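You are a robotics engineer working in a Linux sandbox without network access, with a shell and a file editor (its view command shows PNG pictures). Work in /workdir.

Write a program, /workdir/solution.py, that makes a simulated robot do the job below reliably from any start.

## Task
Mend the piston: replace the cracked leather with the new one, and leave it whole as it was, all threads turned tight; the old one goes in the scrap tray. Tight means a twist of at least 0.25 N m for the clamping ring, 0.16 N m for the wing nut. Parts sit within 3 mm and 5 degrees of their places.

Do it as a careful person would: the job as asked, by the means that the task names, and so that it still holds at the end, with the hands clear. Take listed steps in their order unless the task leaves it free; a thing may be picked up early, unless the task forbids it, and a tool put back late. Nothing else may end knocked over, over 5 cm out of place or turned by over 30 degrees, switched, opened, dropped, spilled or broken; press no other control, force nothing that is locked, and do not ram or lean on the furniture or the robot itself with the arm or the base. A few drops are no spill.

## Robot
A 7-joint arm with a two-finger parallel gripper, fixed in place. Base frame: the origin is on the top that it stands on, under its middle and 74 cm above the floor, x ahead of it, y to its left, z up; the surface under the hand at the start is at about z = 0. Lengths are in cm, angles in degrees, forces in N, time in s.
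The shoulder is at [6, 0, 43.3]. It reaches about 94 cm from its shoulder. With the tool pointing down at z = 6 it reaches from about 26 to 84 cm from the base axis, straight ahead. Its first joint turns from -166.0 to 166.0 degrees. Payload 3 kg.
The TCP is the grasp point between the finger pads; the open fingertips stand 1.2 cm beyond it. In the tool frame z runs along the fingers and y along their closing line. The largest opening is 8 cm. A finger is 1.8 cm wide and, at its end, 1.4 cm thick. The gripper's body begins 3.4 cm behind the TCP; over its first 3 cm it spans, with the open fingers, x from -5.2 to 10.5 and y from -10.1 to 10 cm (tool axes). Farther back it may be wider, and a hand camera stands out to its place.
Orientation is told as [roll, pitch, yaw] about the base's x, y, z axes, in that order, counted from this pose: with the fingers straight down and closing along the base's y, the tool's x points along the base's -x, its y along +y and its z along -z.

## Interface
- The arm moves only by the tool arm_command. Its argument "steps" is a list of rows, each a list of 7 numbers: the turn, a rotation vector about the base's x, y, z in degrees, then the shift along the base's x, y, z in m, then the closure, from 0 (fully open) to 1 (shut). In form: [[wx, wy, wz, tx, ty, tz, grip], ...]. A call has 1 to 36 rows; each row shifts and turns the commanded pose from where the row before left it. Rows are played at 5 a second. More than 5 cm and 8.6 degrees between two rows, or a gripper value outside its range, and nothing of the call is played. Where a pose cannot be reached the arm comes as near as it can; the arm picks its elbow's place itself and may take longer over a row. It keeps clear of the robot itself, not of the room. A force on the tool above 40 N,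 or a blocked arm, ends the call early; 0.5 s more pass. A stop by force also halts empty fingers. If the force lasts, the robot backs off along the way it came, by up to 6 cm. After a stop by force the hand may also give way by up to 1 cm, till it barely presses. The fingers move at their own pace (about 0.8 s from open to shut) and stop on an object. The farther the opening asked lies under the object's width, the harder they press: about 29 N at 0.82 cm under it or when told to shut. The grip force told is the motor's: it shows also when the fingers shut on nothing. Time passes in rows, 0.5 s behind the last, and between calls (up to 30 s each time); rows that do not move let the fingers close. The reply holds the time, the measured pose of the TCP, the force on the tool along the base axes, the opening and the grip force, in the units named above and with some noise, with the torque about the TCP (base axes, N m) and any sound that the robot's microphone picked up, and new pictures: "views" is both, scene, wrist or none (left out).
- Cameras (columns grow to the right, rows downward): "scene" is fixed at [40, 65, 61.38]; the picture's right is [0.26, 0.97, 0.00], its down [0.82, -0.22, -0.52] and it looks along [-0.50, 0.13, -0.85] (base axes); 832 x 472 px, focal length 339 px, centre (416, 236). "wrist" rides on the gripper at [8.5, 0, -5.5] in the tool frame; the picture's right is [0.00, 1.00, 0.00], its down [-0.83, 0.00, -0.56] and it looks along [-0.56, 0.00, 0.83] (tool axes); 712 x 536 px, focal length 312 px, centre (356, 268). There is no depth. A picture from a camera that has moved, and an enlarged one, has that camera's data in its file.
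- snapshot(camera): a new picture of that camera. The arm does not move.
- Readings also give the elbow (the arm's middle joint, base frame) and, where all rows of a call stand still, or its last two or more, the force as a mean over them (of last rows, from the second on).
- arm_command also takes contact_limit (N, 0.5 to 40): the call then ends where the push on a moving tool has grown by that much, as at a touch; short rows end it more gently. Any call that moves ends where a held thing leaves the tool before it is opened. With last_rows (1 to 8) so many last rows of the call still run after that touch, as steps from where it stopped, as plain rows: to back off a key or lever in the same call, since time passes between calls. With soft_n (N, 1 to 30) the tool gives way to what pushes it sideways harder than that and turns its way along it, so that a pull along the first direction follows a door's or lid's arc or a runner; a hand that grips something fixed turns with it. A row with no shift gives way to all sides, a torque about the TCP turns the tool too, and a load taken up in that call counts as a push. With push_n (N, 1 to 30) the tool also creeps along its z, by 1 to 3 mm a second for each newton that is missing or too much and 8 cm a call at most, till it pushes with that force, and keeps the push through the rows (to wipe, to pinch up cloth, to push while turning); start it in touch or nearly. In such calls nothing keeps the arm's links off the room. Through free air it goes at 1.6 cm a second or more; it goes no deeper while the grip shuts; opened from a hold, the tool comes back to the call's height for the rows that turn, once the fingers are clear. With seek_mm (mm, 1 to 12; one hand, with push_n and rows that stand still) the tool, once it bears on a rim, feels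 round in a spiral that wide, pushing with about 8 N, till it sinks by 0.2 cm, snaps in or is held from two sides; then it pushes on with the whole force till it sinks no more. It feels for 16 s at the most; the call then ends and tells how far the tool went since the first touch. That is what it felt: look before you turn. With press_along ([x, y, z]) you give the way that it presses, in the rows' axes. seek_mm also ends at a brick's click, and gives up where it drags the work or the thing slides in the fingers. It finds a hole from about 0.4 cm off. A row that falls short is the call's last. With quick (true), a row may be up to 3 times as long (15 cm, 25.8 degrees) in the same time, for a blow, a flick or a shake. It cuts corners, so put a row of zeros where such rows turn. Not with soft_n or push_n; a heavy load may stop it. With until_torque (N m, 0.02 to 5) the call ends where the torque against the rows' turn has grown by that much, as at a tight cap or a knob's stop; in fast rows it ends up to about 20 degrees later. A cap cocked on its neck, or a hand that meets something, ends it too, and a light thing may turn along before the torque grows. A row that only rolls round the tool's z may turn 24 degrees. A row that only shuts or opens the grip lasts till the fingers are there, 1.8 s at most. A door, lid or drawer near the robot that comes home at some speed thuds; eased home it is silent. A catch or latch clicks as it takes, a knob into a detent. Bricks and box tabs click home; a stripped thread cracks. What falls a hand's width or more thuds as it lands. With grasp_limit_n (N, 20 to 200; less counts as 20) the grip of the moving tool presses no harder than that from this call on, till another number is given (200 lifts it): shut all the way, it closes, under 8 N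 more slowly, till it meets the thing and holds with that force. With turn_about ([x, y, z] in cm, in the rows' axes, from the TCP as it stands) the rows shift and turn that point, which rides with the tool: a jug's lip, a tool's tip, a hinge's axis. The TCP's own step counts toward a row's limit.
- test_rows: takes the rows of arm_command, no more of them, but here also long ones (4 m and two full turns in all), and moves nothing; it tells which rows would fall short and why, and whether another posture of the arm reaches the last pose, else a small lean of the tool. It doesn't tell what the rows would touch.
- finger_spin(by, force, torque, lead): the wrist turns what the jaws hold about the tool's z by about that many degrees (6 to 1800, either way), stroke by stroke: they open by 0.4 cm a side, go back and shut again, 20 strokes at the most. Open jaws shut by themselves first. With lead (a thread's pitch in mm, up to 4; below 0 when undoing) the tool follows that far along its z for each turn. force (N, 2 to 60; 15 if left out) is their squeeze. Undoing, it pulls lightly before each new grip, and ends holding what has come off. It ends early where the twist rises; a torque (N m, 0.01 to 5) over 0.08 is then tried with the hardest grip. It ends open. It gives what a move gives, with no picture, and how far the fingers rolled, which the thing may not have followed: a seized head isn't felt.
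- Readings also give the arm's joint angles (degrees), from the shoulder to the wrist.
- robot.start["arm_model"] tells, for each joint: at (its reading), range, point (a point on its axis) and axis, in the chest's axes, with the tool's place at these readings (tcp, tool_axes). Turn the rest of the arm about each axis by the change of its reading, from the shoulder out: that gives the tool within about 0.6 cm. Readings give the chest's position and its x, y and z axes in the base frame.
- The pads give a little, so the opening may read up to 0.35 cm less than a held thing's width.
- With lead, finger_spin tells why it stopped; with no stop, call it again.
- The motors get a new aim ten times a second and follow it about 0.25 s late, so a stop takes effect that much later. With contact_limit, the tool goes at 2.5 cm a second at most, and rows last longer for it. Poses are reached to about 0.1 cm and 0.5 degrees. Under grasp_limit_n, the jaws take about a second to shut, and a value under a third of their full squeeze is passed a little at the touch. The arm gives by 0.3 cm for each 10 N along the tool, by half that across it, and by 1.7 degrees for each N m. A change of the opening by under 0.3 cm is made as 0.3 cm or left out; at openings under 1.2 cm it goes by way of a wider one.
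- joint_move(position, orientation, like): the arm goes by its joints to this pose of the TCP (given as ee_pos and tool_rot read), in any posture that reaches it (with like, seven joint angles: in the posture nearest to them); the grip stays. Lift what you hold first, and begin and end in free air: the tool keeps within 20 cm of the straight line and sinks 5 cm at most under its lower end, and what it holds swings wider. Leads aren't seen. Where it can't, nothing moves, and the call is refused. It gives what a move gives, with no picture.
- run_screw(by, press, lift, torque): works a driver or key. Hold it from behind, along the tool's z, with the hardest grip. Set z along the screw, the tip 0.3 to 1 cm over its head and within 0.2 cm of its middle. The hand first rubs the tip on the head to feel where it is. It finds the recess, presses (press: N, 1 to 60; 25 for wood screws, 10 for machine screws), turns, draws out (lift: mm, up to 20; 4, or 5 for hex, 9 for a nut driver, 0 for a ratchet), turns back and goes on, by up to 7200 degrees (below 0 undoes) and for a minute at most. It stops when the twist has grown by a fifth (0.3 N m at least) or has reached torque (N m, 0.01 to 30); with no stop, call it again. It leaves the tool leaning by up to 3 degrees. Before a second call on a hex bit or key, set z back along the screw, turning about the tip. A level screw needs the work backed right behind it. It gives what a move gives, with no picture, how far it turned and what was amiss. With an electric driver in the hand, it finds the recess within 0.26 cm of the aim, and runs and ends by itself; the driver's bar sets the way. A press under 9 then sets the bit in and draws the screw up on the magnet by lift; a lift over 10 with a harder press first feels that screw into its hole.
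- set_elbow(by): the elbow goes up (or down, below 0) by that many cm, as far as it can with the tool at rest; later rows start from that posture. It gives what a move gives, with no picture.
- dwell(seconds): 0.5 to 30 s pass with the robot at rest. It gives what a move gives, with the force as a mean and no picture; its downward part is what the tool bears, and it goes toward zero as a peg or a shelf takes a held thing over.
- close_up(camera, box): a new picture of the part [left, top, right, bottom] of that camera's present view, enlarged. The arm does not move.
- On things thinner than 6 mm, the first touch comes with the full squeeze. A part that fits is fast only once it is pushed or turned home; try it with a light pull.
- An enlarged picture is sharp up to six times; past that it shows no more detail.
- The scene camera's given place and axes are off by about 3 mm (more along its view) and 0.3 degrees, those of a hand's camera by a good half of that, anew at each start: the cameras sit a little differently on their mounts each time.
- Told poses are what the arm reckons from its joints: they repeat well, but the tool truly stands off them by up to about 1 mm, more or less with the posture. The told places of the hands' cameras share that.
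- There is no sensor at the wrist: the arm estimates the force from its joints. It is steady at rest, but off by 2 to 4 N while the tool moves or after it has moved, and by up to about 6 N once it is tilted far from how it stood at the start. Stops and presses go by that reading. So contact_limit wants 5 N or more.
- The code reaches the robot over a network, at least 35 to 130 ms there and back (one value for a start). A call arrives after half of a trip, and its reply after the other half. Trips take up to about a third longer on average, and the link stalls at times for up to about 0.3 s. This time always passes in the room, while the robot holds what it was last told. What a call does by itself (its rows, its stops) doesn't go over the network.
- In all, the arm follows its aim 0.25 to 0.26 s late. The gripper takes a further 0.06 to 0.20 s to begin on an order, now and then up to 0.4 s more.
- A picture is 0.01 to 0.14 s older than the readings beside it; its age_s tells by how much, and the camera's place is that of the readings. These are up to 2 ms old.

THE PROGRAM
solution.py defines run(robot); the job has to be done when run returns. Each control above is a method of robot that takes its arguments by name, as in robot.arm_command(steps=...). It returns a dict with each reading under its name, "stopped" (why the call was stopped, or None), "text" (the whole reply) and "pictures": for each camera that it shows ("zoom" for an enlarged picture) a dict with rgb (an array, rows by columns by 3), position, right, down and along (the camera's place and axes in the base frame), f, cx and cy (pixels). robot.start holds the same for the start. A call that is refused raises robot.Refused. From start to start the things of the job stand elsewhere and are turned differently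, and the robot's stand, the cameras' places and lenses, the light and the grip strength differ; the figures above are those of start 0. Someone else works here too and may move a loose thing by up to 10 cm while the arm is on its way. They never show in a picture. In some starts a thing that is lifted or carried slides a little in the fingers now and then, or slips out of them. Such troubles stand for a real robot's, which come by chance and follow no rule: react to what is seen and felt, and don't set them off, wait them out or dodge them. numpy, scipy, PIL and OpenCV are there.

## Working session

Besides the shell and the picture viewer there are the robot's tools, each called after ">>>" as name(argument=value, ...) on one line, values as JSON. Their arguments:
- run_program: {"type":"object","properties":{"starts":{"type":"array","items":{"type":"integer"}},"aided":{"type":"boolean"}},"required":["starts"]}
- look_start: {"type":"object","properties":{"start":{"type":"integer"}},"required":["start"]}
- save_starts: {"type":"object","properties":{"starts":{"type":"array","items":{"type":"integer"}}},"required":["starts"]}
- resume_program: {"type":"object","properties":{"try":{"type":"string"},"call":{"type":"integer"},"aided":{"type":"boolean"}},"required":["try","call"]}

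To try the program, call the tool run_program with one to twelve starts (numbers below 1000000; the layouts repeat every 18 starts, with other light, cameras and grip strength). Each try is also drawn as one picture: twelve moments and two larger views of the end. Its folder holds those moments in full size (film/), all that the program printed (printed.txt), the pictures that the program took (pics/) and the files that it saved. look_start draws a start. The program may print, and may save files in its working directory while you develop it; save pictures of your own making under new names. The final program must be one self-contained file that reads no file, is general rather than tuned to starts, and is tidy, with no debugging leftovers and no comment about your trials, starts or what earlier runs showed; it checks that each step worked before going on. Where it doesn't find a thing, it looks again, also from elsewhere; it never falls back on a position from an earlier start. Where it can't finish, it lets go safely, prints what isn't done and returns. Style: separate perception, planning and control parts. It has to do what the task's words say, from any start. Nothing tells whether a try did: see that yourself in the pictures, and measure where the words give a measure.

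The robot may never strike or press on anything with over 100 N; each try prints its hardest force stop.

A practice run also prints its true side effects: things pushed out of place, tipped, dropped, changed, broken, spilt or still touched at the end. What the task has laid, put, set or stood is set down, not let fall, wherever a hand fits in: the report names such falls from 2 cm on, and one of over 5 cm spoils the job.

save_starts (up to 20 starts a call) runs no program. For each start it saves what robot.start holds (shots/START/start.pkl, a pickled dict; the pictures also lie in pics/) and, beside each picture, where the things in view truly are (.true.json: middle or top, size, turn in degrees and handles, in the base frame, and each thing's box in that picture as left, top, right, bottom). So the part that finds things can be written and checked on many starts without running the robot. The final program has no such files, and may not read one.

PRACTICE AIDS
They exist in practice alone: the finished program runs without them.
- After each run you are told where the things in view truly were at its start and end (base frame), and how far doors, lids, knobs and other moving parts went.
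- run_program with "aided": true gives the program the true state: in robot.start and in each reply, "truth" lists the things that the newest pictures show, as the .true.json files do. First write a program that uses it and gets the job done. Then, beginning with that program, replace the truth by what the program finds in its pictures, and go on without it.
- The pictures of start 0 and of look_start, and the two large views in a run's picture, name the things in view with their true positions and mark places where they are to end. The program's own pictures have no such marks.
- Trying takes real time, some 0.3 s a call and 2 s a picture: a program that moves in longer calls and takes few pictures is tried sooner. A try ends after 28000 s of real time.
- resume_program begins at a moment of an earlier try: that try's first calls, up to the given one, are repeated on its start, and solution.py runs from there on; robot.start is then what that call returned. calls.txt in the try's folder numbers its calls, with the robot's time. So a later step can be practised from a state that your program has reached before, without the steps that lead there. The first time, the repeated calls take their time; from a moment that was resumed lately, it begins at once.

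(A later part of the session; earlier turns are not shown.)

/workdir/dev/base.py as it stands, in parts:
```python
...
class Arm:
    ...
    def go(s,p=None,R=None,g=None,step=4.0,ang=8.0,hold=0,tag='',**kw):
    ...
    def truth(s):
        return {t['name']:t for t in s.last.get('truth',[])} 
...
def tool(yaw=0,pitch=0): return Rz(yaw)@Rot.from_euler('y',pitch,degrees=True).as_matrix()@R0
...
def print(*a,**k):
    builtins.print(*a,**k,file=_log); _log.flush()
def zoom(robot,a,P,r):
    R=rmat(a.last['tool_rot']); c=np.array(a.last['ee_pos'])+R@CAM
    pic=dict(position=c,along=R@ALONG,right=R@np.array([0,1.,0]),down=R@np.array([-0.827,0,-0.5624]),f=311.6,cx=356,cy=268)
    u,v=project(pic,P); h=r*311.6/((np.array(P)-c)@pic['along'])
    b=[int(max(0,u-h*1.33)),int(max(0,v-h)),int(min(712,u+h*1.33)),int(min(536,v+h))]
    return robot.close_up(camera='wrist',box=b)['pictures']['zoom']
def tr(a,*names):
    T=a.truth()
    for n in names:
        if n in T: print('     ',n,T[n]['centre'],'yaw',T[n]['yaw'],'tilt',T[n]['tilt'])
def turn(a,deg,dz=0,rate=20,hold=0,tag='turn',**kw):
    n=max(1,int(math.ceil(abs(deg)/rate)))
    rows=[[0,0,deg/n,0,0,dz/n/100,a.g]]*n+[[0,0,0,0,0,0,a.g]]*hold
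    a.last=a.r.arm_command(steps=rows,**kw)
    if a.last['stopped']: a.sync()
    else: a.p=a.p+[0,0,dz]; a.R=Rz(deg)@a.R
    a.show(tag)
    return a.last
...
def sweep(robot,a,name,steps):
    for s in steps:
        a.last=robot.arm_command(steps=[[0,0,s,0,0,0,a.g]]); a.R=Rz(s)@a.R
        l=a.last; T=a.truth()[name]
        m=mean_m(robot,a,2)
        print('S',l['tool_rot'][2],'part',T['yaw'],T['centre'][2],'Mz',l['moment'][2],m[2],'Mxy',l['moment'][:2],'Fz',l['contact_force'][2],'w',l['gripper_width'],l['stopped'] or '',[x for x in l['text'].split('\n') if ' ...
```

```bash
cd /workdir; awk '($1>=323 && $1<=331) || ($1>=347 && $1<=360)|| ($1>=418 && $1<=446)' runs/020_start1/log.txt | cut -c1-230
```

```text
323 move_freely<travel<slide_on t 590.2 [56.96, 13.05, 16.82] [0.3, 40.0, 80.6] F [0.6, 1.0, -3.4] Mz 0.02 w 4.8 held [-0.48, 0.05, 0.67] z16.0 y97.0 t0 
325 move_freely<slide_on<fit t 591.5 [56.94, 12.79, 16.8] [0.3, 40.0, 80.6] F [0.8, 1.0, -3.3] Mz 0.02 w 4.8 held [-0.51, 0.02, 0.75] z15.9 y96.0 t0 
326 lower<slide_on<fit t 598.2 [56.94, 12.85, 10.02] [-0.2, 40.0, 79.9] F [2.4, 3.0, -3.5] Mz 0.04 w 4.8 held [-0.55, 0.03, 0.74] z9.1 y96.0 t1 in row 30: the force on the tool changed by as much as was ask
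327 screw_down<fit<_attempt t 602.3 [57.03, 12.73, 9.84] [-0.1, 40.0, -9.9] F [-2.8, 6.6, -3.8] Mz 0.39 w 4.8 held [-0.45, -0.05, 0.72] z9.0 y6.0 t1 
328 comes_up<screw_down<fit t 603.3 [57.0, 12.76, 10.27] [-0.2, 40.0, -9.9] F [-3.4, 6.0, -3.6] Mz 0.34 w 4.8 held [-0.48, 0.02, 0.73] z9.4 y6.0 t1 
329 rise<rise_clear<free_hand t 606.7 [57.0, 12.69, 16.44] [-0.2, 40.0, -9.9] F [-3.3, 3.8, -3.6] Mz 0.26 w 4.8 held [-0.46, -0.0, 0.71] z15.6 y6.0 t1 
330 move_freely<travel<park t 608.0 [56.96, 12.7, 20.23] [-0.2, 40.0, -9.9] F [-1.9, 3.5, -3.8] Mz 0.38 w 4.8 held [-0.49, -0.01, 0.67] z19.4 y6.0 t1 
331 move_freely<travel<park t 610.4 [54.06, -11.09, 20.25] [-0.3, 40.0, -54.7] F [-2.2, 2.5, -2.3] Mz 0.03 w 4.8 held [-0.46, 0.01, 0.72] z19.4 y-39.0 t1 
347 move_freely<travel<slide_on t 637.5 [56.97, 13.08, 16.86] [0.2, 39.9, 80.3] F [0.7, 2.9, -3.5] Mz 0.04 w 4.77 held [-0.48, 0.05, 0.72] z16.0 y95.0 t0 
349 move_freely<slide_on<fit t 638.8 [57.11, 13.28, 16.44] [0.2, 39.8, 80.3] F [0.3, 3.1, -3.6] Mz 0.1 w 4.77 held [-0.48, -0.01, 0.7] z15.6 y95.0 t0 
350 lower<slide_on<fit t 645.2 [57.07, 13.25, 9.93] [-0.3, 40.4, 79.9] F [2.1, 1.8, -3.0] Mz -0.07 w 4.77 held [-0.42, 0.05, 0.74] z9.1 y95.0 t0 in row 29: the force on the tool changed by as much as was ask
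351 feel_for_hole<slide_on<fit t 653.0 [57.04, 13.13, 9.49] [-0.8, 39.3, 79.9] F [4.0, 2.7, -3.7] Mz -0.1 w 4.8 held [-0.46, 0.03, 0.77] z8.6 y96.0 t0 in row 3: it sank and bears again, or is held from two sides; 
352 lower<slide_on<fit t 654.3 [57.04, 13.13, 9.49] [-0.8, 39.3, 80.0] F [3.0, 2.6, -4.1] Mz -0.12 w 4.77 held [-0.46, 0.03, 0.77] z8.6 y96.0 t0 in row 3: the force on the tool changed by as much as was aske
353 screw_down<fit<_attempt t 658.7 [57.15, 12.95, 9.46] [-0.4, 39.3, -10.1] F [-3.5, 0.0, 0.4] Mz 0.34 w 4.77 held [-0.42, 0.03, 0.76] z8.6 y5.0 t0 
354 comes_up<screw_down<fit t 659.7 [57.15, 12.95, 9.46] [-0.4, 39.3, -10.1] F [4.0, 0.3, -12.5] Mz 0.34 w 4.77 held [-0.42, 0.03, 0.76] z8.6 y5.0 t0 
355 comes_up<screw_down<fit t 660.7 [57.15, 12.95, 9.46] [-0.3, 39.3, -10.1] F [-1.3, -0.8, -0.6] Mz 0.31 w 4.77 held [-0.42, 0.03, 0.76] z8.6 y5.0 t0 
356 open<regrip<screw_down t 662.5 [57.15, 12.95, 9.47] [-0.3, 39.3, -10.2] F [-2.6, 3.3, 0.3] Mz 0.29 w 6.57  
357 move_freely<regrip<screw_down t 665.7 [57.06, 13.12, 9.63] [0.1, 39.9, 80.7] F [1.2, 3.8, -1.9] Mz -0.06 w 6.57  
358 grip<close_on<regrip t 667.4 [57.06, 13.14, 9.63] [0.1, 39.9, 80.6] F [1.0, 3.8, -1.8] Mz -0.09 w 4.77 held [-0.55, 0.03, 0.89] z8.6 y5.0 t0 
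359 screw_down<fit<_attempt t 671.8 [57.19, 12.94, 9.58] [0.1, 39.9, -9.7] F [-0.5, 0.2, -0.6] Mz 0.35 w 4.77 held [-0.54, 0.03, 0.96] z8.5 y-85.0 t0 
360 open<regrip<screw_down t 673.9 [57.19, 12.95, 9.58] [0.1, 39.9, -9.8] F [-3.1, 3.7, -0.7] Mz 0.36 w 6.57  
418 grip<close_on<regrip t 762.8 [57.04, 13.13, 9.71] [-0.2, 40.2, 80.4] F [0.7, 1.8, -1.4] Mz 0.05 w 4.77 held [-0.81, 0.02, 1.16] z8.3 y-175.0 t0 
419 screw_down<fit<_attempt t 767.2 [57.16, 12.96, 9.65] [-0.1, 40.0, -9.9] F [1.5, 2.0, -1.5] Mz 0.29 w 4.77 held [-0.81, 0.01, 1.22] z8.2 y95.0 t0 
420 open<regrip<screw_down t 768.8 [57.16, 12.96, 9.65] [-0.1, 40.1, -9.9] F [-2.4, 3.1, -1.4] Mz 0.22 w 6.57  
421 move_freely<regrip<screw_down t 772.0 [56.99, 13.06, 9.7] [0.2, 40.0, 80.4] F [1.5, 1.5, -2.0] Mz -0.13 w 6.57  
422 grip<close_on<regrip t 773.8 [57.05, 13.08, 9.7] [0.1, 40.0, 80.2] F [1.4, 1.4, -1.8] Mz -0.11 w 4.77 held [-0.9, 0.03, 1.21] z8.2 y95.0 t0 
423 screw_down<fit<_attempt t 776.9 [57.12, 12.94, 9.68] [0.1, 40.0, -9.7] F [-1.6, 2.1, -0.7] Mz 0.42 w 4.77 held [-0.85, 0.04, 1.22] z8.2 y5.0 t0 
424 open<regrip<screw_down t 778.0 [57.13, 12.96, 9.75] [0.1, 40.0, -9.7] F [-1.7, 4.3, -0.6] Mz 0.39 w 6.57  
425 move_freely<regrip<screw_down t 781.1 [57.01, 13.19, 9.71] [0.1, 40.1, 80.7] F [-0.9, 1.1, -0.5] Mz 0.06 w 6.57  
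426 grip<close_on<regrip t 782.8 [57.07, 13.21, 9.68] [0.0, 40.1, 80.5] F [-0.6, 1.1, -0.4] Mz 0.05 w 4.77 held [-0.79, 0.03, 1.27] z8.2 y5.0 t0 
427 screw_down<fit<_attempt t 786.8 [57.24, 12.93, 9.67] [0.0, 39.9, -10.0] F [-0.2, 2.3, 0.2] Mz 0.34 w 4.77 held [-0.82, 0.03, 1.36] z8.1 y-85.0 t0 
428 open<regrip<screw_down t 788.0 [57.15, 12.97, 9.75] [0.0, 39.9, -10.0] F [-2.7, 4.5, 0.1] Mz 0.32 w 6.57  
429 move_freely<regrip<screw_down t 791.2 [57.01, 13.16, 9.73] [-0.2, 39.9, 80.3] F [1.5, 1.1, -1.3] Mz -0.07 w 6.57  
430 grip<close_on<regrip t 792.7 [57.06, 13.14, 9.7] [-0.2, 39.9, 80.1] F [1.4, 1.2, -1.4] Mz -0.01 w 4.77 held [-0.91, 0.04, 1.32] z8.1 y-85.0 t0 
431 screw_down<fit<_attempt t 796.3 [57.17, 12.94, 9.66] [-0.2, 39.8, -10.1] F [-0.8, -0.4, -0.3] Mz 0.43 w 4.77 held [-0.86, 0.03, 1.31] z8.1 y-175.0 t0 
432 open<regrip<screw_down t 798.1 [57.17, 12.95, 9.66] [-0.1, 39.8, -10.1] F [-3.2, 3.9, -0.3] Mz 0.4 w 6.57  
433 move_freely<regrip<screw_down t 801.4 [56.97, 13.13, 9.67] [0.1, 40.1, 80.3] F [1.0, 3.0, -1.6] Mz -0.02 w 6.57  
434 grip<close_on<regrip t 803.0 [57.06, 13.16, 9.69] [0.0, 40.0, 80.2] F [1.0, 2.7, -1.5] Mz -0.02 w 4.77 held [-0.89, 0.03, 1.33] z8.1 y-175.0 t0 
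435 screw_down<fit<_attempt t 806.2 [57.19, 12.95, 9.62] [-0.1, 40.0, -10.0] F [0.3, 0.3, 0.0] Mz 0.33 w 4.77 held [-0.89, 0.02, 1.37] z8.0 y95.0 t0 
436 open<regrip<screw_down t 807.6 [57.19, 12.95, 9.62] [-0.1, 40.0, -10.1] F [-3.1, 3.2, 0.1] Mz 0.29 w 6.57  
437 move_freely<regrip<screw_down t 810.8 [57.02, 13.16, 9.66] [0.2, 40.0, 80.3] F [1.5, 2.0, -0.7] Mz -0.05 w 6.57  
438 grip<close_on<regrip t 812.5 [57.05, 13.18, 9.67] [0.1, 40.0, 80.2] F [1.7, 1.5, -0.6] Mz -0.07 w 4.77 held [-0.93, 0.02, 1.4] z8.0 y95.0 t0 
439 screw_down<fit<_attempt t 815.7 [57.19, 12.95, 9.64] [-0.2, 40.1, -9.9] F [1.0, 0.2, -0.9] Mz 0.47 w 4.77 held [-0.91, 0.02, 1.38] z8.0 y5.0 t0 
440 open<regrip<screw_down t 817.2 [57.19, 12.95, 9.64] [-0.2, 40.1, -10.0] F [-3.2, 3.2, -1.1] Mz 0.4 w 6.57  
441 move_freely<regrip<screw_down t 820.5 [57.03, 13.08, 9.7] [-0.1, 40.1, 80.4] F [1.4, 1.7, -1.7] Mz -0.18 w 6.57  
442 grip<close_on<regrip t 822.2 [57.04, 13.07, 9.71] [-0.1, 40.1, 80.3] F [1.3, 1.9, -1.8] Mz -0.11 w 4.77 held [-1.04, 0.03, 1.36] z8.0 y5.0 t0 
443 screw_down<fit<_attempt t 825.5 [57.12, 13.02, 9.67] [-0.2, 40.0, 17.3] F [-2.6, 2.3, 0.9] Mz 0.33 w 4.77 held [-1.05, 0.02, 1.43] z7.9 y-58.0 t0 in row 10: the torque grew by the amount asked; the commanded 
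444 tighten<screw_down<fit t 826.5 [57.12, 13.02, 9.67] [-0.2, 40.0, 16.8] F [-2.8, 3.8, -0.7] Mz 0.41 w 4.77 held [-1.05, 0.02, 1.43] z7.9 y-59.0 t0 
445 tighten<screw_down<fit t 827.5 [57.12, 13.02, 9.67] [-0.2, 40.0, 16.3] F [-2.7, 3.9, 0.7] Mz 0.38 w 4.77 held [-1.05, 0.02, 1.43] z7.9 y-59.0 t0 
446 open<fit<_attempt t 828.5 [57.12, 13.02, 9.67] [-0.2, 40.0, 16.2] F [-2.7, 4.0, -0.9] Mz 0.42 w 6.57  
```

```bash
cd /workdir; awk '($1>=505 && $1<=515) || ($1>=553 && $1<=568)|| ($1>=575 && $1<=581) || ($1>=600)' runs/020_start1/log.txt | grep -E "^[0-9]" | cut -c1-230
```

```text
505 move_freely<travel<slide_on t 923.6 [57.01, 13.01, 16.04] [0.0, 0.0, -179.2] F [-1.6, 1.8, -0.9] Mz 0.03 w 1.95 held [-0.01, 0.01, 0.24] z15.8 y1.0 t0 
507 move_freely<slide_on<fit t 924.9 [56.74, 13.03, 15.31] [0.0, 0.0, -179.1] F [-1.3, 2.6, -0.2] Mz 0.02 w 1.95 held [0.06, 0.03, 0.21] z15.1 y1.0 t0 
508 lower<slide_on<fit t 926.9 [56.9, 12.93, 14.42] [-0.1, 0.3, -179.3] F [2.4, 1.8, -0.4] Mz 0.06 w 1.95 held [-0.0, 0.03, 0.22] z14.2 y1.0 t1 in row 7: the force on the tool changed by as much as was aske
509 feel_for_hole<slide_on<fit t 932.0 [56.95, 12.94, 14.15] [-0.2, 0.2, -179.2] F [0.5, 1.9, 1.0] Mz 0.04 w 1.92 held [0.05, -0.06, 0.25] z13.9 y1.0 t0 in row 3: it sank and bears again, or is held from two sides; 
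510 lower<slide_on<fit t 933.3 [56.95, 12.94, 14.15] [-0.2, 0.2, -179.2] F [-0.7, 1.7, 1.4] Mz 0.04 w 1.92 held [0.05, -0.06, 0.25] z13.9 y1.0 t0 in row 4: the force on the tool changed by as much as was aske
511 screw_down<fit<_attempt t 936.1 [57.09, 12.97, 14.11] [0.1, -0.2, 0.8] F [2.8, 3.4, 1.4] Mz 0.09 w 1.92 held [0.09, 0.03, 0.31] z13.8 y-179.0 t0 
512 comes_up<screw_down<fit t 937.1 [57.09, 12.97, 14.11] [0.1, -0.2, 0.7] F [6.9, 4.6, -9.1] Mz 0.08 w 1.92 held [0.09, 0.03, 0.31] z13.8 y-179.0 t0 
513 comes_up<screw_down<fit t 938.1 [57.09, 12.97, 14.11] [0.1, -0.2, 0.7] F [2.3, 3.4, 1.1] Mz 0.1 w 1.92 held [0.09, 0.03, 0.31] z13.8 y-179.0 t0 
514 open<regrip<screw_down t 939.9 [57.09, 12.95, 14.1] [0.1, -0.1, 0.8] F [-1.2, 0.9, 0.7] Mz 0.06 w 6.63  
515 move_freely<regrip<screw_down t 942.9 [56.91, 13.07, 14.11] [0.2, 0.1, -178.7] F [-1.1, 1.4, -0.9] Mz 0.01 w 6.63  
553 screw_down<fit<_attempt t 1029.1 [57.0, 12.93, 13.32] [-0.1, 0.0, 75.5] F [-2.2, -1.7, 0.4] Mz -0.01 w 1.95 held [-0.07, 0.02, 0.22] z13.1 y-105.0 t0 
554 screw_down<fit<_attempt t 1034.8 [56.99, 13.0, 13.28] [-0.1, 0.0, 0.2] F [0.0, -3.1, -0.7] Mz 0.12 w 1.95 held [-0.01, 0.0, 0.18] z13.1 y180.0 t0 
555 open<regrip<screw_down t 1036.0 [57.03, 13.05, 13.39] [-0.1, 0.0, 0.3] F [0.4, 1.3, -0.6] Mz 0.07 w 6.67  
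556 move_freely<regrip<screw_down t 1039.0 [57.03, 13.1, 13.37] [0.1, 0.0, -179.3] F [-0.7, 2.3, 0.2] Mz -0.07 w 6.67  
557 grip<close_on<regrip t 1040.4 [57.04, 12.95, 13.34] [0.2, 0.0, -179.5] F [-0.5, -0.7, 0.6] Mz -0.05 w 1.92 held [-0.04, -0.05, 0.24] z13.1 y180.0 t0 
558 screw_down<fit<_attempt t 1048.2 [57.01, 12.94, 13.31] [0.1, 0.1, 75.6] F [-1.0, -2.1, -1.0] Mz -0.06 w 1.92 held [-0.06, 0.02, 0.31] z13.0 y75.0 t0 
559 screw_down<fit<_attempt t 1055.0 [57.02, 12.98, 13.3] [-0.1, 0.1, 1.1] F [-0.6, -2.7, -0.3] Mz 0.28 w 1.95 held [0.02, 0.02, 0.3] z13.0 y4.0 t0 
560 open<regrip<screw_down t 1056.6 [57.01, 13.01, 13.3] [-0.1, 0.1, 1.2] F [-0.7, 1.4, -0.2] Mz -0.01 w 6.63  
561 move_freely<regrip<screw_down t 1059.4 [57.03, 13.07, 13.35] [-0.2, 0.1, -179.2] F [0.1, 1.7, -0.5] Mz 0.06 w 6.63  
562 grip<close_on<regrip t 1060.6 [57.03, 12.96, 13.37] [0.2, 0.1, -179.5] F [-0.6, 0.1, 0.0] Mz 0.1 w 1.95 held [-0.03, -0.04, 0.37] z13.0 y4.0 t0 
563 screw_down<fit<_attempt t 1067.7 [57.07, 11.58, 13.29] [1.2, 0.2, 91.3] F [-16.0, -5.6, 3.7] Mz 0.26 w 1.67 held [-1.42, 0.03, 0.29] z13.0 y1.0 t0 in row 33: the force on the tool passed its limit at 40 N (the
564 tighten<screw_down<fit t 1068.7 [57.04, 11.56, 13.29] [0.1, 0.1, 90.4] F [-16.2, -7.7, 4.5] Mz 0.31 w 1.64 held [-1.44, 0.03, 0.29] z13.0 y1.0 t0 
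565 tighten<screw_down<fit t 1069.7 [57.02, 11.54, 13.29] [0.2, 0.1, 89.6] F [-16.7, -7.4, 4.3] Mz 0.29 w 1.64 held [-1.46, 0.03, 0.29] z13.0 y1.0 t0 
566 tighten<screw_down<fit t 1071.4 [57.47, 11.05, 13.29] [-0.4, 0.5, 87.7] F [-0.9, -0.4, -0.7] Mz 0.0 w 0.0 held [-1.93, 0.55, 0.27] z13.0 y9.0 t0 in row 2: the held thing left the tool; the commanded pose is 
567 open<free_hand<_attempt t 1073.0 [57.46, 11.13, 13.31] [-0.4, 0.5, 87.8] F [0.8, 2.3, -0.4] Mz -0.01 w 7.97  
568 rise<rise_clear<free_hand t 1075.4 [57.46, 11.11, 17.0] [0.0, 0.3, 87.7] F [-0.4, 0.6, -0.5] Mz 0.06 w 7.97  
575 move_freely<travel<take_hold t 1084.4 [56.98, 13.08, 16.13] [-0.2, 0.2, -170.7] F [-0.2, 2.6, -0.3] Mz 0.1 w 6.67  
576 lower<take_hold<fit t 1086.4 [57.0, 13.03, 13.26] [0.2, -0.1, -170.9] F [-1.0, 1.8, -0.5] Mz 0.08 w 6.67  
577 move_freely<take_hold<fit t 1087.4 [57.0, 13.03, 13.28] [0.2, -0.1, -170.9] F [-0.9, 1.8, -0.5] Mz 0.07 w 6.67  
578 grip<close_on<take_hold t 1088.8 [57.01, 12.96, 13.3] [0.3, -0.1, -170.9] F [-0.3, -0.5, -0.8] Mz 0.04 w 1.92 held [-0.0, -0.04, 0.3] z13.0 y9.0 t0 
579 screw_down<fit<_attempt t 1096.6 [57.11, 14.28, 13.31] [0.0, -0.2, 85.8] F [4.8, 29.7, -2.5] Mz 0.74 w 1.71 held [1.29, 0.02, 0.31] z13.0 y1.0 t0 
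580 screw_down<fit<_attempt t 1097.9 [57.5, 14.8, 13.39] [-0.3, -1.2, 78.1] F [1.9, 7.9, -1.0] Mz 0.1 w 0.0 held [1.87, 0.12, 0.35] z13.0 y1.0 t0 in row 4: the force on the tool passed its limit at 42 N (the 
581 open<free_hand<_attempt t 1099.7 [57.53, 14.78, 13.38] [-0.3, -1.3, 77.8] F [-1.2, 1.3, 0.0] Mz 0.11 w 8.0  
600 move_freely<travel<take_hold t 1134.2 [56.97, 13.1, 16.25] [0.0, -0.1, -178.1] F [-0.5, 1.5, 1.0] Mz 0.06 w 6.7  
601 lower<take_hold<fit t 1136.3 [56.99, 13.13, 13.25] [0.0, 0.0, -178.1] F [-1.7, 0.5, -0.7] Mz 0.21 w 6.7  
602 move_freely<take_hold<fit t 1137.3 [56.97, 13.12, 13.23] [0.0, -0.1, -178.1] F [-1.8, 0.7, -0.5] Mz 0.19 w 6.7  
603 grip<close_on<take_hold t 1138.7 [56.93, 12.97, 13.21] [0.1, -0.1, -178.1] F [-1.6, -2.0, -0.6] Mz 0.15 w 1.95 held [0.07, -0.03, 0.21] z13.0 y2.0 t0 
604 screw_down<fit<_attempt t 1143.2 [57.01, 12.96, 13.22] [0.0, 0.0, 143.0] F [0.1, -0.6, -0.7] Mz 0.18 w 1.95 held [-0.03, -0.03, 0.22] z13.0 y1.0 t0 in row 16: the torque grew by the amount asked; the commanded 
605 tighten<screw_down<fit t 1144.2 [57.01, 12.96, 13.22] [0.0, 0.0, 142.9] F [0.0, -0.3, -0.2] Mz 0.63 w 1.95 held [-0.03, -0.03, 0.22] z13.0 y1.0 t0 
606 tighten<screw_down<fit t 1145.2 [57.01, 12.96, 13.22] [0.0, 0.0, 142.6] F [0.3, 0.1, -0.6] Mz 0.82 w 1.95 held [-0.03, -0.03, 0.22] z13.0 y1.0 t0 
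607 open<fit<_attempt t 1146.3 [57.01, 12.95, 13.21] [0.0, -0.1, 141.2] F [-0.1, 1.4, -0.6] Mz 0.1 w 6.63  
608 rise<rise_clear<fit t 1148.7 [56.99, 12.96, 16.98] [0.0, -0.1, 141.2] F [0.3, 0.9, -1.6] Mz 0.02 w 6.63  
609 move_freely<travel<on_rod t 1150.0 [56.92, 12.95, 22.0] [0.0, 0.0, 141.2] F [-0.5, 1.9, -0.2] Mz -0.01 w 6.63  
610 move_freely<travel<on_rod t 1151.1 [56.98, 13.02, 17.07] [0.1, -0.2, 141.7] F [-1.5, 1.6, -0.6] Mz 0.07 w 6.63  
612 move_freely<withdraw<_attempt t 1153.1 [56.97, 13.05, 30.01] [-0.1, 0.0, 141.2] F [0.7, 2.2, -0.9] Mz -0.07 w 6.63  
```

```bash
cd /workdir; cat dev/base.py; cat dev/e13.py; sed -n 100,110p runs/020_start3/calls.txt | cut -c1-200
```

```text
import numpy as np, pickle, cv2, math
from scipy.spatial.transform import Rotation as Rot
R0=np.diag([-1.,1,-1])
def rmat(rpy): return Rot.from_euler('xyz',rpy,degrees=True).as_matrix()@R0
class Arm:
    def __init__(s,robot):
        s.r=robot; s.last=robot.start; s.sync(); s.g=0.0 if robot.start['gripper_width']>7.9 else 1.0
    def sync(s):
        s.p=np.array(s.last['ee_pos'],float); s.R=rmat(s.last['tool_rot'])
    def rows(s,p,R,g,step=4.0,ang=8.0):
        d=np.array(p,float)-s.p; w=Rot.from_matrix(R@s.R.T).as_rotvec(degrees=True)
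        n=max(1,int(math.ceil(max(np.linalg.norm(d)/step,np.linalg.norm(w)/ang))))
        return [[*map(float,w/n),*map(float,d/n/100),float(g)] for _ in range(n)]
    def go(s,p=None,R=None,g=None,step=4.0,ang=8.0,hold=0,tag='',**kw):
        p=s.p if p is None else np.array(p,float); R=s.R if R is None else R
        if g is not None: s.g=g
        rows=s.rows(p,R,s.g,step,ang)+[[0,0,0,0,0,0,s.g]]*hold
        while rows:
            s.last=s.r.arm_command(steps=rows[:36],**kw); rows=rows[36:]
            if s.last['stopped']: break
        if s.last['stopped']: s.sync()
        else: s.p=p.copy(); s.R=R
        s.show(tag)
        return s.last
    def show(s,tag=''):
        l=s.last
        print(tag,'t',l['t'],l['ee_pos'],l['tool_rot'],'F',l['contact_force'],'M',l['moment'],'w',l['gripper_width'],l['grasp_force'],'STOP' if l['stopped'] else '',l['stopped'] or '')
    def truth(s):
        return {t['name']:t for t in s.last.get('truth',[])} 
def Rz(a): return Rot.from_euler('z',a,degrees=True).as_matrix()
def tool(yaw=0,pitch=0): return Rz(yaw)@Rot.from_euler('y',pitch,degrees=True).as_matrix()@R0
CAM=np.array([8.5,0,-5.5]); ALONG=np.array([-0.5624,0,0.827])
def view(target,dist,yaw,elev):
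    """tool pose whose camera looks at target from dist, heading yaw, elev degrees below horizontal"""
    R=tool(yaw,elev-55.8)
    c=np.array(target,float)-dist*(R@ALONG)
    return c-R@CAM,R
def project(pic,P):
    d=np.array(P,float)-pic['position']
    z=d@pic['along']
    return np.stack([pic['cx']+pic['f']*(d@pic['right'])/z,pic['cy']+pic['f']*(d@pic['down'])/z],-1)
import builtins
_log=open('log.txt','w')
def print(*a,**k):
    builtins.print(*a,**k,file=_log); _log.flush()
def zoom(robot,a,P,r):
    R=rmat(a.last['tool_rot']); c=np.array(a.last['ee_pos'])+R@CAM
    pic=dict(position=c,along=R@ALONG,right=R@np.array([0,1.,0]),down=R@np.array([-0.827,0,-0.5624]),f=311.6,cx=356,cy=268)
    u,v=project(pic,P); h=r*311.6/((np.array(P)-c)@pic['along'])
    b=[int(max(0,u-h*1.33)),int(max(0,v-h)),int(min(712,u+h*1.33)),int(min(536,v+h))]
    return robot.close_up(camera='wrist',box=b)['pictures']['zoom']
def tr(a,*names):
    T=a.truth()
    for n in names:
        if n in T: print('     ',n,T[n]['centre'],'yaw',T[n]['yaw'],'tilt',T[n]['tilt'])
def turn(a,deg,dz=0,rate=20,hold=0,tag='turn',**kw):
    n=max(1,int(math.ceil(abs(deg)/rate)))
    rows=[[0,0,deg/n,0,0,dz/n/100,a.g]]*n+[[0,0,0,0,0,0,a.g]]*hold
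    a.last=a.r.arm_command(steps=rows,**kw)
    if a.last['stopped']: a.sync()
    else: a.p=a.p+[0,0,dz]; a.R=Rz(deg)@a.R
    a.show(tag)
    return a.last
def park(a,xy,z,name):
    a.go([*a.p[:2],19]); a.go([*xy,19]); a.go([*xy,z+1]); a.go([*xy,z-0.5],step=0.3,contact_limit=5,hold=1,tag='down')
    tr(a,name)
    a.go(g=0.0,hold=1); a.go([*xy,19]); tr(a,name)
def side(robot,a,P,z,r):
    p,R=view(P+[0,0,9.5],20,90,8); a.go([*p[:2],25],R); a.go(p,R,hold=2)
    zoom(robot,a,P+[0,0,z],r); a.go([*p[:2],25])
def mean_m(robot,a,n=3):
    M=[]
    for i in range(n):
        r=robot.dwell(seconds=0.5); M.append(r['moment'])
    return np.round(np.mean(M,0),3)
def settle(a,p,R=None,n=2):
    p=np.array(p,float); R=a.R if R is None else R
    a.go(p,R,hold=1)
    for i in range(n):
        e=p-np.array(a.last['ee_pos'])
        if np.abs(e).max()<0.04: break
        a.p=np.array(a.last['ee_pos']); a.go(p,hold=1)
def sweep(robot,a,name,steps):
    for s in steps:
        a.last=robot.arm_command(steps=[[0,0,s,0,0,0,a.g]]); a.R=Rz(s)@a.R
        l=a.last; T=a.truth()[name]
        m=mean_m(robot,a,2)
        print('S',l['tool_rot'][2],'part',T['yaw'],T['centre'][2],'Mz',l['moment'][2],m[2],'Mxy',l['moment'][:2],'Fz',l['contact_force'][2],'w',l['gripper_width'],l['stopped'] or '',[x for x in l['text'].split('\n') if 'sound' in x or 'crack' in x] or '')
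def run(robot):
    a=Arm(robot); a.g=0.1
    P=np.array([52,23,0.])
    a.go([*a.p[:2],19]); a.go(R=tool(-20)); a.go(R=tool(0))
    for name,xy,gz,seat in (('valve rubber',(56,5),1.33,9.2),('valve weight',(48.1,5),1.5,9.7),('wing nut',(40,4.9),1.4,12.65)):
        a.go([*xy,19],g=0.05); a.go([*xy,9],hold=1); zoom(robot,a,[*xy,0.5],4); a.go([*xy,gz+1]); a.go([*xy,gz],hold=1); a.go(g=1,hold=2,grasp_limit_n=50,tag='grip')
        a.go([*xy,16]); a.go(P+[0,0,16],hold=1); tr(a,name); zoom(robot,a,a.p-[0,0,1.5],3.5)
        top=13.4+gz
        for dx,dy in ((0.12,0),(0,-0.12),(0,0.2),(-0.2,0),(0.3,0)):
            a.go(P+[dx,dy,top+0.5],hold=1,tag='above')
            r=a.go(P+[dx,dy,seat+gz-0.4],step=0.2,contact_limit=5,tag=f'DOWN {name} {dx} {dy}'); tr(a,name)
            if (dx,dy)==(0.3,0):
                r=robot.arm_command(steps=[[0,0,0,0,0,0,1]]*5,push_n=6,seek_mm=4); a.last=r; a.sync(); a.show('SEEK'); print(r['text'].split('\n')[-2:]); tr(a,name)
            a.go([*a.p[:2],top+0.5],contact_limit=10,tag='up')
        a.go(P+[0,0,top+0.5],hold=1,tag='above')
        r=a.go(P+[0,0,seat+gz-0.4],step=0.2,contact_limit=5,tag=f'DOWN {name}'); tr(a,name)
        if name!='wing nut':
            a.go(g=0.05,hold=1); a.go([*a.p[:2],19]); tr(a,name)
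    zoom(robot,a,a.p-[0,0,1.5],3.5)
100 164.8 s arm_command
101 166.1 s arm_command
102 168.9 s arm_command
103 169.8 s arm_command
104 171.2 s arm_command
105 172.8 s arm_command
106 173.9 s arm_command
107 175.1 s arm_command
108 176.3 s arm_command
109 176.3 s close_up
110 177.4 s arm_command
```

```bash
cd /workdir; cat > dev/e15.py <<'E'
def run(robot):
    a=Arm(robot); a.g=0.15
    P=np.array([46.98,22.99,0.]); N='wing nut'
    a.go(P+[0,0,17],tool(90)); a.go(P+[0,0,14.3],hold=1); zoom(robot,a,P+[0,0,13.5],4); tr(a,N)
    a.go(g=1,hold=2,tag='grip tips'); tr(a,N); zoom(robot,a,P+[0,0,13.5],4)
    a.go(a.p+[0,0,0.4],tag='pull'); tr(a,N)
    a.go(a.p+[0,0,1.2],step=0.4,contact_limit=12,tag='pull2'); tr(a,N)
    a.go(P+[0,0,14.2],step=0.2,contact_limit=5,tag='down'); tr(a,N)
    a.go(P+[0,0,14.7],tag='pull'); tr(a,N)
    a.go(P+[0,0,14.2],step=0.2,contact_limit=5,tag='down'); tr(a,N)
    turn(a,-60,-0.03,tag='cw60'); tr(a,N)
    a.go(a.p+[0,0,0.4],tag='pull'); tr(a,N); a.go(a.p-[0,0,0.4])
    for i in range(10):
        turn(a,10,0.004,tag='ccw10'); tr(a,N)
    a.go(a.p+[0,0,0.5],tag='pull'); tr(a,N)
    a.go(P+[0,0,14.0],step=0.2,contact_limit=5,tag='down'); tr(a,N)
    h=a.last['tool_rot'][2]; z=14.25
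    turn(a,-180,-0.1,tag='cw'); tr(a,N)
    for i in range(13):
        a.go(g=0.15); turn(a,180,0,tag='back'); z-=0.075; a.go(P+[0,0,z]); a.go(g=1,tag='grip')
        r=turn(a,-180,-0.075,rate=18 if i<9 else 6,until_torque=0.45,tag='cw'); tr(a,N)
        if r['stopped']: break
    sweep(robot,a,N,[-1]*12)
    a.go(g=0.15); tr(a,N)
E
cat dev/base.py dev/e15.py > solution.py
```

```text
(no output)
```

>>> resume_program(try="020_start3", call=106, aided=true)

```text
start 3: the program ran to its end; ended at 346 s after 123 calls; force stops 0; side effects: none; picture: runs/021_start3/film.png
truly, at the start (base frame, cm): new leather middle [55.6, 25.4, 0.9], turned -133.0 degrees; valve rubber middle [47.0, 23.0, 9.4], turned 0.0 degrees; valve weight middle [47.0, 23.0, 10.4], turned 0.0 degrees; clamping ring middle [47.0, 23.0, 7.8], turned 0.0 degrees; wing nut middle [47.0, 23.0, 13.0], turned 0.0 degrees; cracked leather middle [47.0, 23.0, 6.9], turned 0.0 degrees; pist scrap top [85.3, 24.5, 0.4], turned -14.0 degrees; leaflet middle [27.6, 48.3, 13.3], turned -4.0 degrees; parts rest middle [20.0, 20.0, 1.1], turned 0.0 degrees
truly, at the end (base frame, cm): new leather middle [55.6, 25.4, 0.9], turned -133.0 degrees; valve rubber middle [47.0, 23.0, 9.4], turned 0.0 degrees; valve weight middle [47.0, 23.0, 10.4], turned 0.0 degrees; clamping ring middle [47.0, 23.0, 7.8], turned 0.0 degrees; wing nut middle [47.0, 23.0, 13.0], turned 40.0 degrees; cracked leather middle [47.0, 23.0, 6.9], turned 0.0 degrees; pist scrap top [85.3, 24.5, 0.4], turned -14.0 degrees; parts rest middle [20.0, 20.0, 1.1], turned 0.0 degrees; leaflet middle [27.6, 48.3, 13.3], turned -4.0 degrees; scrap tray middle [85.3, 24.5, 1.3], turned -14.0 degrees; pump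 barrel middle [77.0, 56.0, 11.0], turned 0.0 degrees
```

```bash
cd /workdir; grep -vE "^(back| t |grip t)" runs/021_start3/log.txt | cut -c1-200; ls runs/021_start3/pics | tail
```

```text
      wing nut [47.0, 23.0, 13.9] yaw 0.0 tilt 0
      wing nut [47.0, 23.0, 13.9] yaw 0.0 tilt 0
pull t 180.3 [47.07, 22.98, 14.58] [0.0, 0.0, 90.1] F [-2.0, -2.5, -1.1] M [-0.02, 0.2, -0.1] w 4.85 34.4  
      wing nut [47.1, 23.0, 14.2] yaw 0.0 tilt 0
pull2 t 181.5 [47.04, 22.97, 15.87] [0.0, -0.1, 90.1] F [0.7, -0.8, -1.1] M [-0.06, 0.11, 0.06] w 4.85 33.6  
      wing nut [47.1, 23.0, 15.5] yaw 0.0 tilt 0
down t 184.1 [47.0, 22.95, 14.26] [0.0, -0.1, 90.1] F [1.2, -1.5, 2.0] M [-0.02, 0.38, 0.1] w 4.85 34.0 STOP stopped in row 9: the force on the tool changed by as much as was asked; the commanded pose
      wing nut [47.0, 23.0, 13.9] yaw 0.0 tilt 0
pull t 184.8 [47.02, 23.02, 14.6] [0.0, 0.0, 90.1] F [-1.0, -4.5, -1.9] M [-0.03, 0.31, 0.03] w 4.85 34.6  
      wing nut [47.0, 23.0, 14.2] yaw 0.0 tilt 0
down t 186.2 [47.04, 22.99, 14.31] [0.0, -0.1, 90.1] F [0.6, -1.4, 1.4] M [-0.15, 0.35, 0.04] w 4.85 33.7 STOP stopped in row 3: the force on the tool changed by as much as was asked; the commanded po
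      wing nut [47.0, 23.0, 14.0] yaw 0.0 tilt 1
cw60 t 187.4 [46.96, 22.98, 14.24] [0.1, 0.1, 29.8] F [-2.6, -2.6, 0.9] M [-0.04, 0.16, 0.02] w 4.85 34.5  
      wing nut [47.0, 23.0, 13.9] yaw -60.0 tilt 0
pull t 188.1 [46.96, 22.98, 14.25] [0.2, 0.3, 30.1] F [-1.1, -0.7, -10.0] M [-0.06, 0.24, -0.05] w 4.85 34.3  
      wing nut [47.0, 23.0, 13.9] yaw -60.0 tilt 0
ccw10 t 189.6 [46.97, 22.98, 14.25] [0.1, -0.1, 40.1] F [-5.4, -2.8, 0.9] M [-0.06, 0.36, -0.12] w 4.85 34.3  
      wing nut [47.0, 23.0, 13.9] yaw -50.0 tilt 0
ccw10 t 190.4 [46.97, 22.97, 14.25] [0.1, -0.1, 49.9] F [-5.0, -2.2, -0.1] M [-0.04, 0.29, -0.07] w 4.85 33.7  
      wing nut [47.0, 23.0, 13.9] yaw -40.0 tilt 0
ccw10 t 191.2 [46.98, 22.97, 14.26] [0.1, -0.1, 59.9] F [-4.9, -3.2, 1.1] M [0.01, 0.29, -0.01] w 4.85 34.0  
      wing nut [47.0, 23.0, 13.9] yaw -30.0 tilt 0
ccw10 t 191.9 [47.04, 22.99, 14.3] [0.1, 0.0, 70.1] F [-3.7, -3.8, 0.8] M [0.11, 0.43, -0.02] w 4.85 34.0  
      wing nut [47.1, 23.0, 13.9] yaw -20.0 tilt 0
ccw10 t 192.7 [47.03, 22.96, 14.37] [0.0, 0.0, 80.0] F [-2.2, -2.7, 0.4] M [0.0, 0.47, -0.08] w 4.85 33.6  
      wing nut [47.0, 23.0, 14.0] yaw -10.0 tilt 0
ccw10 t 193.4 [47.03, 22.97, 14.33] [-0.1, 0.0, 90.0] F [-2.3, -2.6, 0.7] M [0.12, 0.35, -0.03] w 4.85 33.8  
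      wing nut [47.0, 23.0, 14.0] yaw 0.0 tilt 1
ccw10 t 194.2 [47.03, 22.99, 14.29] [-0.2, 0.1, 99.8] F [-1.2, -1.7, 1.1] M [0.11, 0.48, 0.04] w 4.85 33.9  
      wing nut [47.0, 23.0, 14.0] yaw 10.0 tilt 1
ccw10 t 195.0 [47.03, 22.99, 14.3] [-0.2, 0.1, 110.1] F [-2.6, -1.9, 0.8] M [0.1, 0.27, 0.01] w 4.85 34.0  
      wing nut [47.0, 23.0, 14.0] yaw 20.0 tilt 1
ccw10 t 195.7 [47.04, 22.98, 14.29] [0.3, 0.1, 120.3] F [-2.5, -1.3, 0.1] M [0.02, 0.3, 0.05] w 4.85 34.7  
      wing nut [47.0, 23.0, 13.9] yaw 30.0 tilt 1
ccw10 t 196.5 [47.05, 22.99, 14.38] [0.3, 0.1, 130.1] F [-4.1, -1.3, -0.2] M [-0.07, 0.22, 0.03] w 4.85 33.8  
      wing nut [47.0, 23.0, 14.0] yaw 40.0 tilt 1
pull t 197.2 [47.1, 23.0, 14.79] [0.2, 0.2, 130.1] F [-3.1, -1.5, -2.1] M [0.05, 0.22, 0.01] w 4.85 33.9  
      wing nut [47.1, 23.0, 14.4] yaw 40.0 tilt 1
down t 198.8 [47.02, 22.97, 14.3] [0.3, 0.2, 130.1] F [0.4, -0.6, 0.2] M [-0.01, 0.33, 0.14] w 4.85 33.7 STOP stopped in row 5: the force on the tool changed by as much as was asked; the commanded pos
      wing nut [47.0, 23.0, 13.9] yaw 40.0 tilt 0
cw t 201.2 [46.96, 23.0, 14.21] [0.2, 0.0, -49.7] F [1.0, 0.3, 2.7] M [-0.01, 0.12, 0.14] w 4.85 34.2  
      wing nut [47.0, 23.0, 13.8] yaw -140.0 tilt 0
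cw t 210.1 [47.06, 22.91, 14.12] [0.0, 0.0, -50.2] F [2.2, -2.4, 2.2] M [-0.13, 0.35, 0.06] w 4.85 34.2  
      wing nut [47.0, 23.0, 13.8] yaw 40.0 tilt 0
cw t 218.6 [47.04, 22.94, 14.02] [0.1, -0.2, -50.2] F [-0.8, -4.9, 4.5] M [-0.11, 0.15, 0.03] w 4.85 34.2  
      wing nut [47.0, 23.0, 13.7] yaw -140.0 tilt 0
cw t 226.9 [47.03, 22.94, 13.88] [-0.1, -0.1, -50.1] F [1.0, -3.0, 0.2] M [-0.04, 0.17, -0.01] w 4.85 34.5  
      wing nut [47.0, 23.0, 13.6] yaw 39.0 tilt 0
cw t 235.3 [47.05, 22.94, 13.81] [0.1, 0.0, -50.4] F [2.1, -3.6, 0.9] M [0.08, 0.39, -0.02] w 4.85 34.1  
      wing nut [47.0, 23.0, 13.5] yaw -141.0 tilt 0
cw t 243.8 [47.04, 22.93, 13.71] [0.0, -0.1, -50.3] F [1.4, -2.9, 1.4] M [-0.1, 0.21, 0.08] w 4.85 34.2  
      wing nut [47.0, 23.0, 13.5] yaw 39.0 tilt 0
cw t 252.3 [47.01, 22.99, 13.59] [0.2, -0.1, -50.3] F [1.6, -2.5, 1.6] M [-0.07, 0.12, 0.23] w 4.85 34.4  
      wing nut [47.0, 23.0, 13.4] yaw -141.0 tilt 0
cw t 260.6 [47.05, 22.95, 13.53] [0.1, -0.1, -50.6] F [1.4, -2.7, 3.2] M [-0.08, 0.33, 0.0] w 4.85 33.9  
      wing nut [47.0, 23.0, 13.3] yaw 38.0 tilt 0
cw t 269.0 [47.03, 22.94, 13.38] [-0.1, -0.1, -50.2] F [1.2, -3.4, 3.0] M [0.0, 0.43, -0.04] w 4.85 34.3  
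      wing nut [47.0, 23.0, 13.2] yaw -142.0 tilt 0
cw t 277.9 [47.02, 22.96, 13.3] [0.2, 0.0, -50.2] F [1.4, -3.9, 1.0] M [0.02, 0.19, 0.02] w 4.85 33.6  
      wing nut [47.0, 23.0, 13.2] yaw 38.0 tilt 0
cw t 290.8 [47.05, 22.94, 13.2] [0.0, -0.1, -50.2] F [1.2, -3.5, 0.9] M [0.22, -0.11, 0.05] w 4.85 34.3  
      wing nut [47.0, 23.0, 13.1] yaw -143.0 tilt 0
cw t 302.9 [47.02, 22.97, 13.24] [0.1, 0.0, -49.3] F [1.6, -2.3, 2.6] M [-0.2, 0.21, 0.37] w 4.85 34.1  
      wing nut [47.0, 23.0, 13.0] yaw 39.0 tilt 0
cw t 309.8 [46.93, 23.07, 13.29] [0.1, 0.2, 128.1] F [2.3, -0.2, 0.7] M [-0.21, 0.52, -0.1] w 4.83 32.7 STOP stopped in row 2: the torque grew by the amount asked; the commanded pose is now the measur
      wing nut [47.0, 23.0, 13.0] yaw 44.0 tilt 0
S 127.9 part 44.0 13.0 Mz 0.31 0.3 Mxy [-0.18, 0.51] Fz 0.6 w 4.83  
S 126.8 part 43.0 13.0 Mz 0.31 0.285 Mxy [-0.18, 0.47] Fz 0.8 w 4.83  
S 125.8 part 42.0 13.0 Mz 0.3 0.305 Mxy [-0.15, 0.46] Fz 0.8 w 4.83  
S 124.7 part 41.0 13.0 Mz 0.3 0.305 Mxy [-0.15, 0.44] Fz 1.5 w 4.83  
S 123.7 part 40.0 13.0 Mz 0.32 0.305 Mxy [-0.12, 0.44] Fz 1.4 w 4.83  
S 123.0 part 39.0 13.0 Mz 0.51 0.495 Mxy [-0.13, 0.43] Fz 1.4 w 4.83  
S 122.2 part 39.0 13.0 Mz 0.5 0.49 Mxy [-0.07, 0.4] Fz 1.3 w 4.83  
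S 120.8 part 39.0 13.0 Mz 0.46 0.445 Mxy [-0.09, 0.44] Fz 1.0 w 4.83  
S 119.9 part 39.0 13.0 Mz 0.43 0.43 Mxy [-0.12, 0.36] Fz 1.3 w 4.83  
S 119.0 part 39.0 13.0 Mz 0.35 0.31 Mxy [-0.07, 0.37] Fz 1.0 w 4.81  
S 117.9 part 39.0 13.0 Mz 0.19 0.165 Mxy [-0.16, 0.41] Fz 1.3 w 4.81  
S 116.8 part 39.0 13.0 Mz 0.17 0.125 Mxy [-0.15, 0.46] Fz 1.2 w 4.79  
      wing nut [47.0, 23.0, 13.0] yaw 40.0 tilt 0
136_zoom.json
136_zoom.png
138_zoom.json
138_zoom.png
```

```bash
cd /workdir; cat > dev/e16.py <<'E'
def probe(robot,a,N,deg,op):
    a.last=robot.arm_command(steps=[[0,0,0,0,0,0,1]]); y0=a.truth()[N]['yaw']; Z=a.last['moment'][2]
    a.last=robot.arm_command(steps=[[0,0,deg,0,0,0,1]]); A=a.last; y1=a.truth()[N]['yaw']
    a.last=robot.arm_command(steps=[[0,0,0,0,0,0,op]]); B=a.last; T=a.truth()[N]
    print(f"deg {deg} hand {A['tool_rot'][2]} -> {B['tool_rot'][2]} part {y0} {y1} {T['yaw']} z {T['centre'][2]} w {A['gripper_width']} Z {Z} A {A['moment'][2]} B {B['moment'][2]} diff {A['moment'][2]-B['moment'][2]:.2f}",A['stopped'] or '',[x for x in A['text'].split('\n') if 'sound' in x or 'crack' in x] or '')
def run(robot):
    a=Arm(robot); a.g=1; N='wing nut'
    a.go(g=1); turn(a,-160,-0.07); tr(a,N); a.go(g=0.6)
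    for i in range(15): probe(robot,a,N,-2,0.6)
    for i in range(3): probe(robot,a,N,-4,0.6)
    for i in range(10): probe(robot,a,N,2,0.6)
E
cat dev/base.py dev/e16.py > solution.py
```

```text
(no output)
```

>>> resume_program(try="020_start1", call=556, aided=true)

```text
start 1: the program ran to its end; ended at 1128 s after 87 calls; force stops 0; side effects: none; picture: runs/022_start1/film.png
truly, at the start (base frame, cm): new leather middle [70.6, 5.1, 0.9], turned -84.0 degrees; valve rubber middle [57.0, 13.0, 9.4], turned 0.0 degrees; valve weight middle [57.0, 13.0, 10.4], turned 0.0 degrees; clamping ring middle [57.0, 13.0, 7.8], turned 0.0 degrees; wing nut middle [57.0, 13.0, 13.0], turned 0.0 degrees; cracked leather middle [57.0, 13.0, 6.9], turned 0.0 degrees; pist scrap top [82.3, 13.6, 0.4], turned 104.0 degrees; leaflet middle [23.5, 42.8, 13.3], turned 0.0 degrees
truly, at the end (base frame, cm): new leather middle [57.0, 13.0, 6.9], turned 31.0 degrees; valve rubber middle [57.0, 13.0, 9.6], turned 1.0 degrees; valve weight middle [57.0, 13.0, 10.6], turned 1.0 degrees; clamping ring middle [57.0, 13.0, 7.9], turned -59.0 degrees; wing nut middle [57.0, 13.0, 13.0], turned 1.0 degrees; cracked leather middle [82.5, 13.5, 1.3], turned 118.0 degrees; pist scrap top [82.3, 13.6, 0.4], turned 104.0 degrees; scrap tray middle [82.3, 13.6, 1.3], turned 104.0 degrees; parts rest middle [30.0, 10.0, 1.1], turned 0.0 degrees; leaflet middle [23.5, 42.8, 13.3], turned 0.0 degrees; pump barrel middle [87.0, 46.0, 11.0], turned 0.0 degrees
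```

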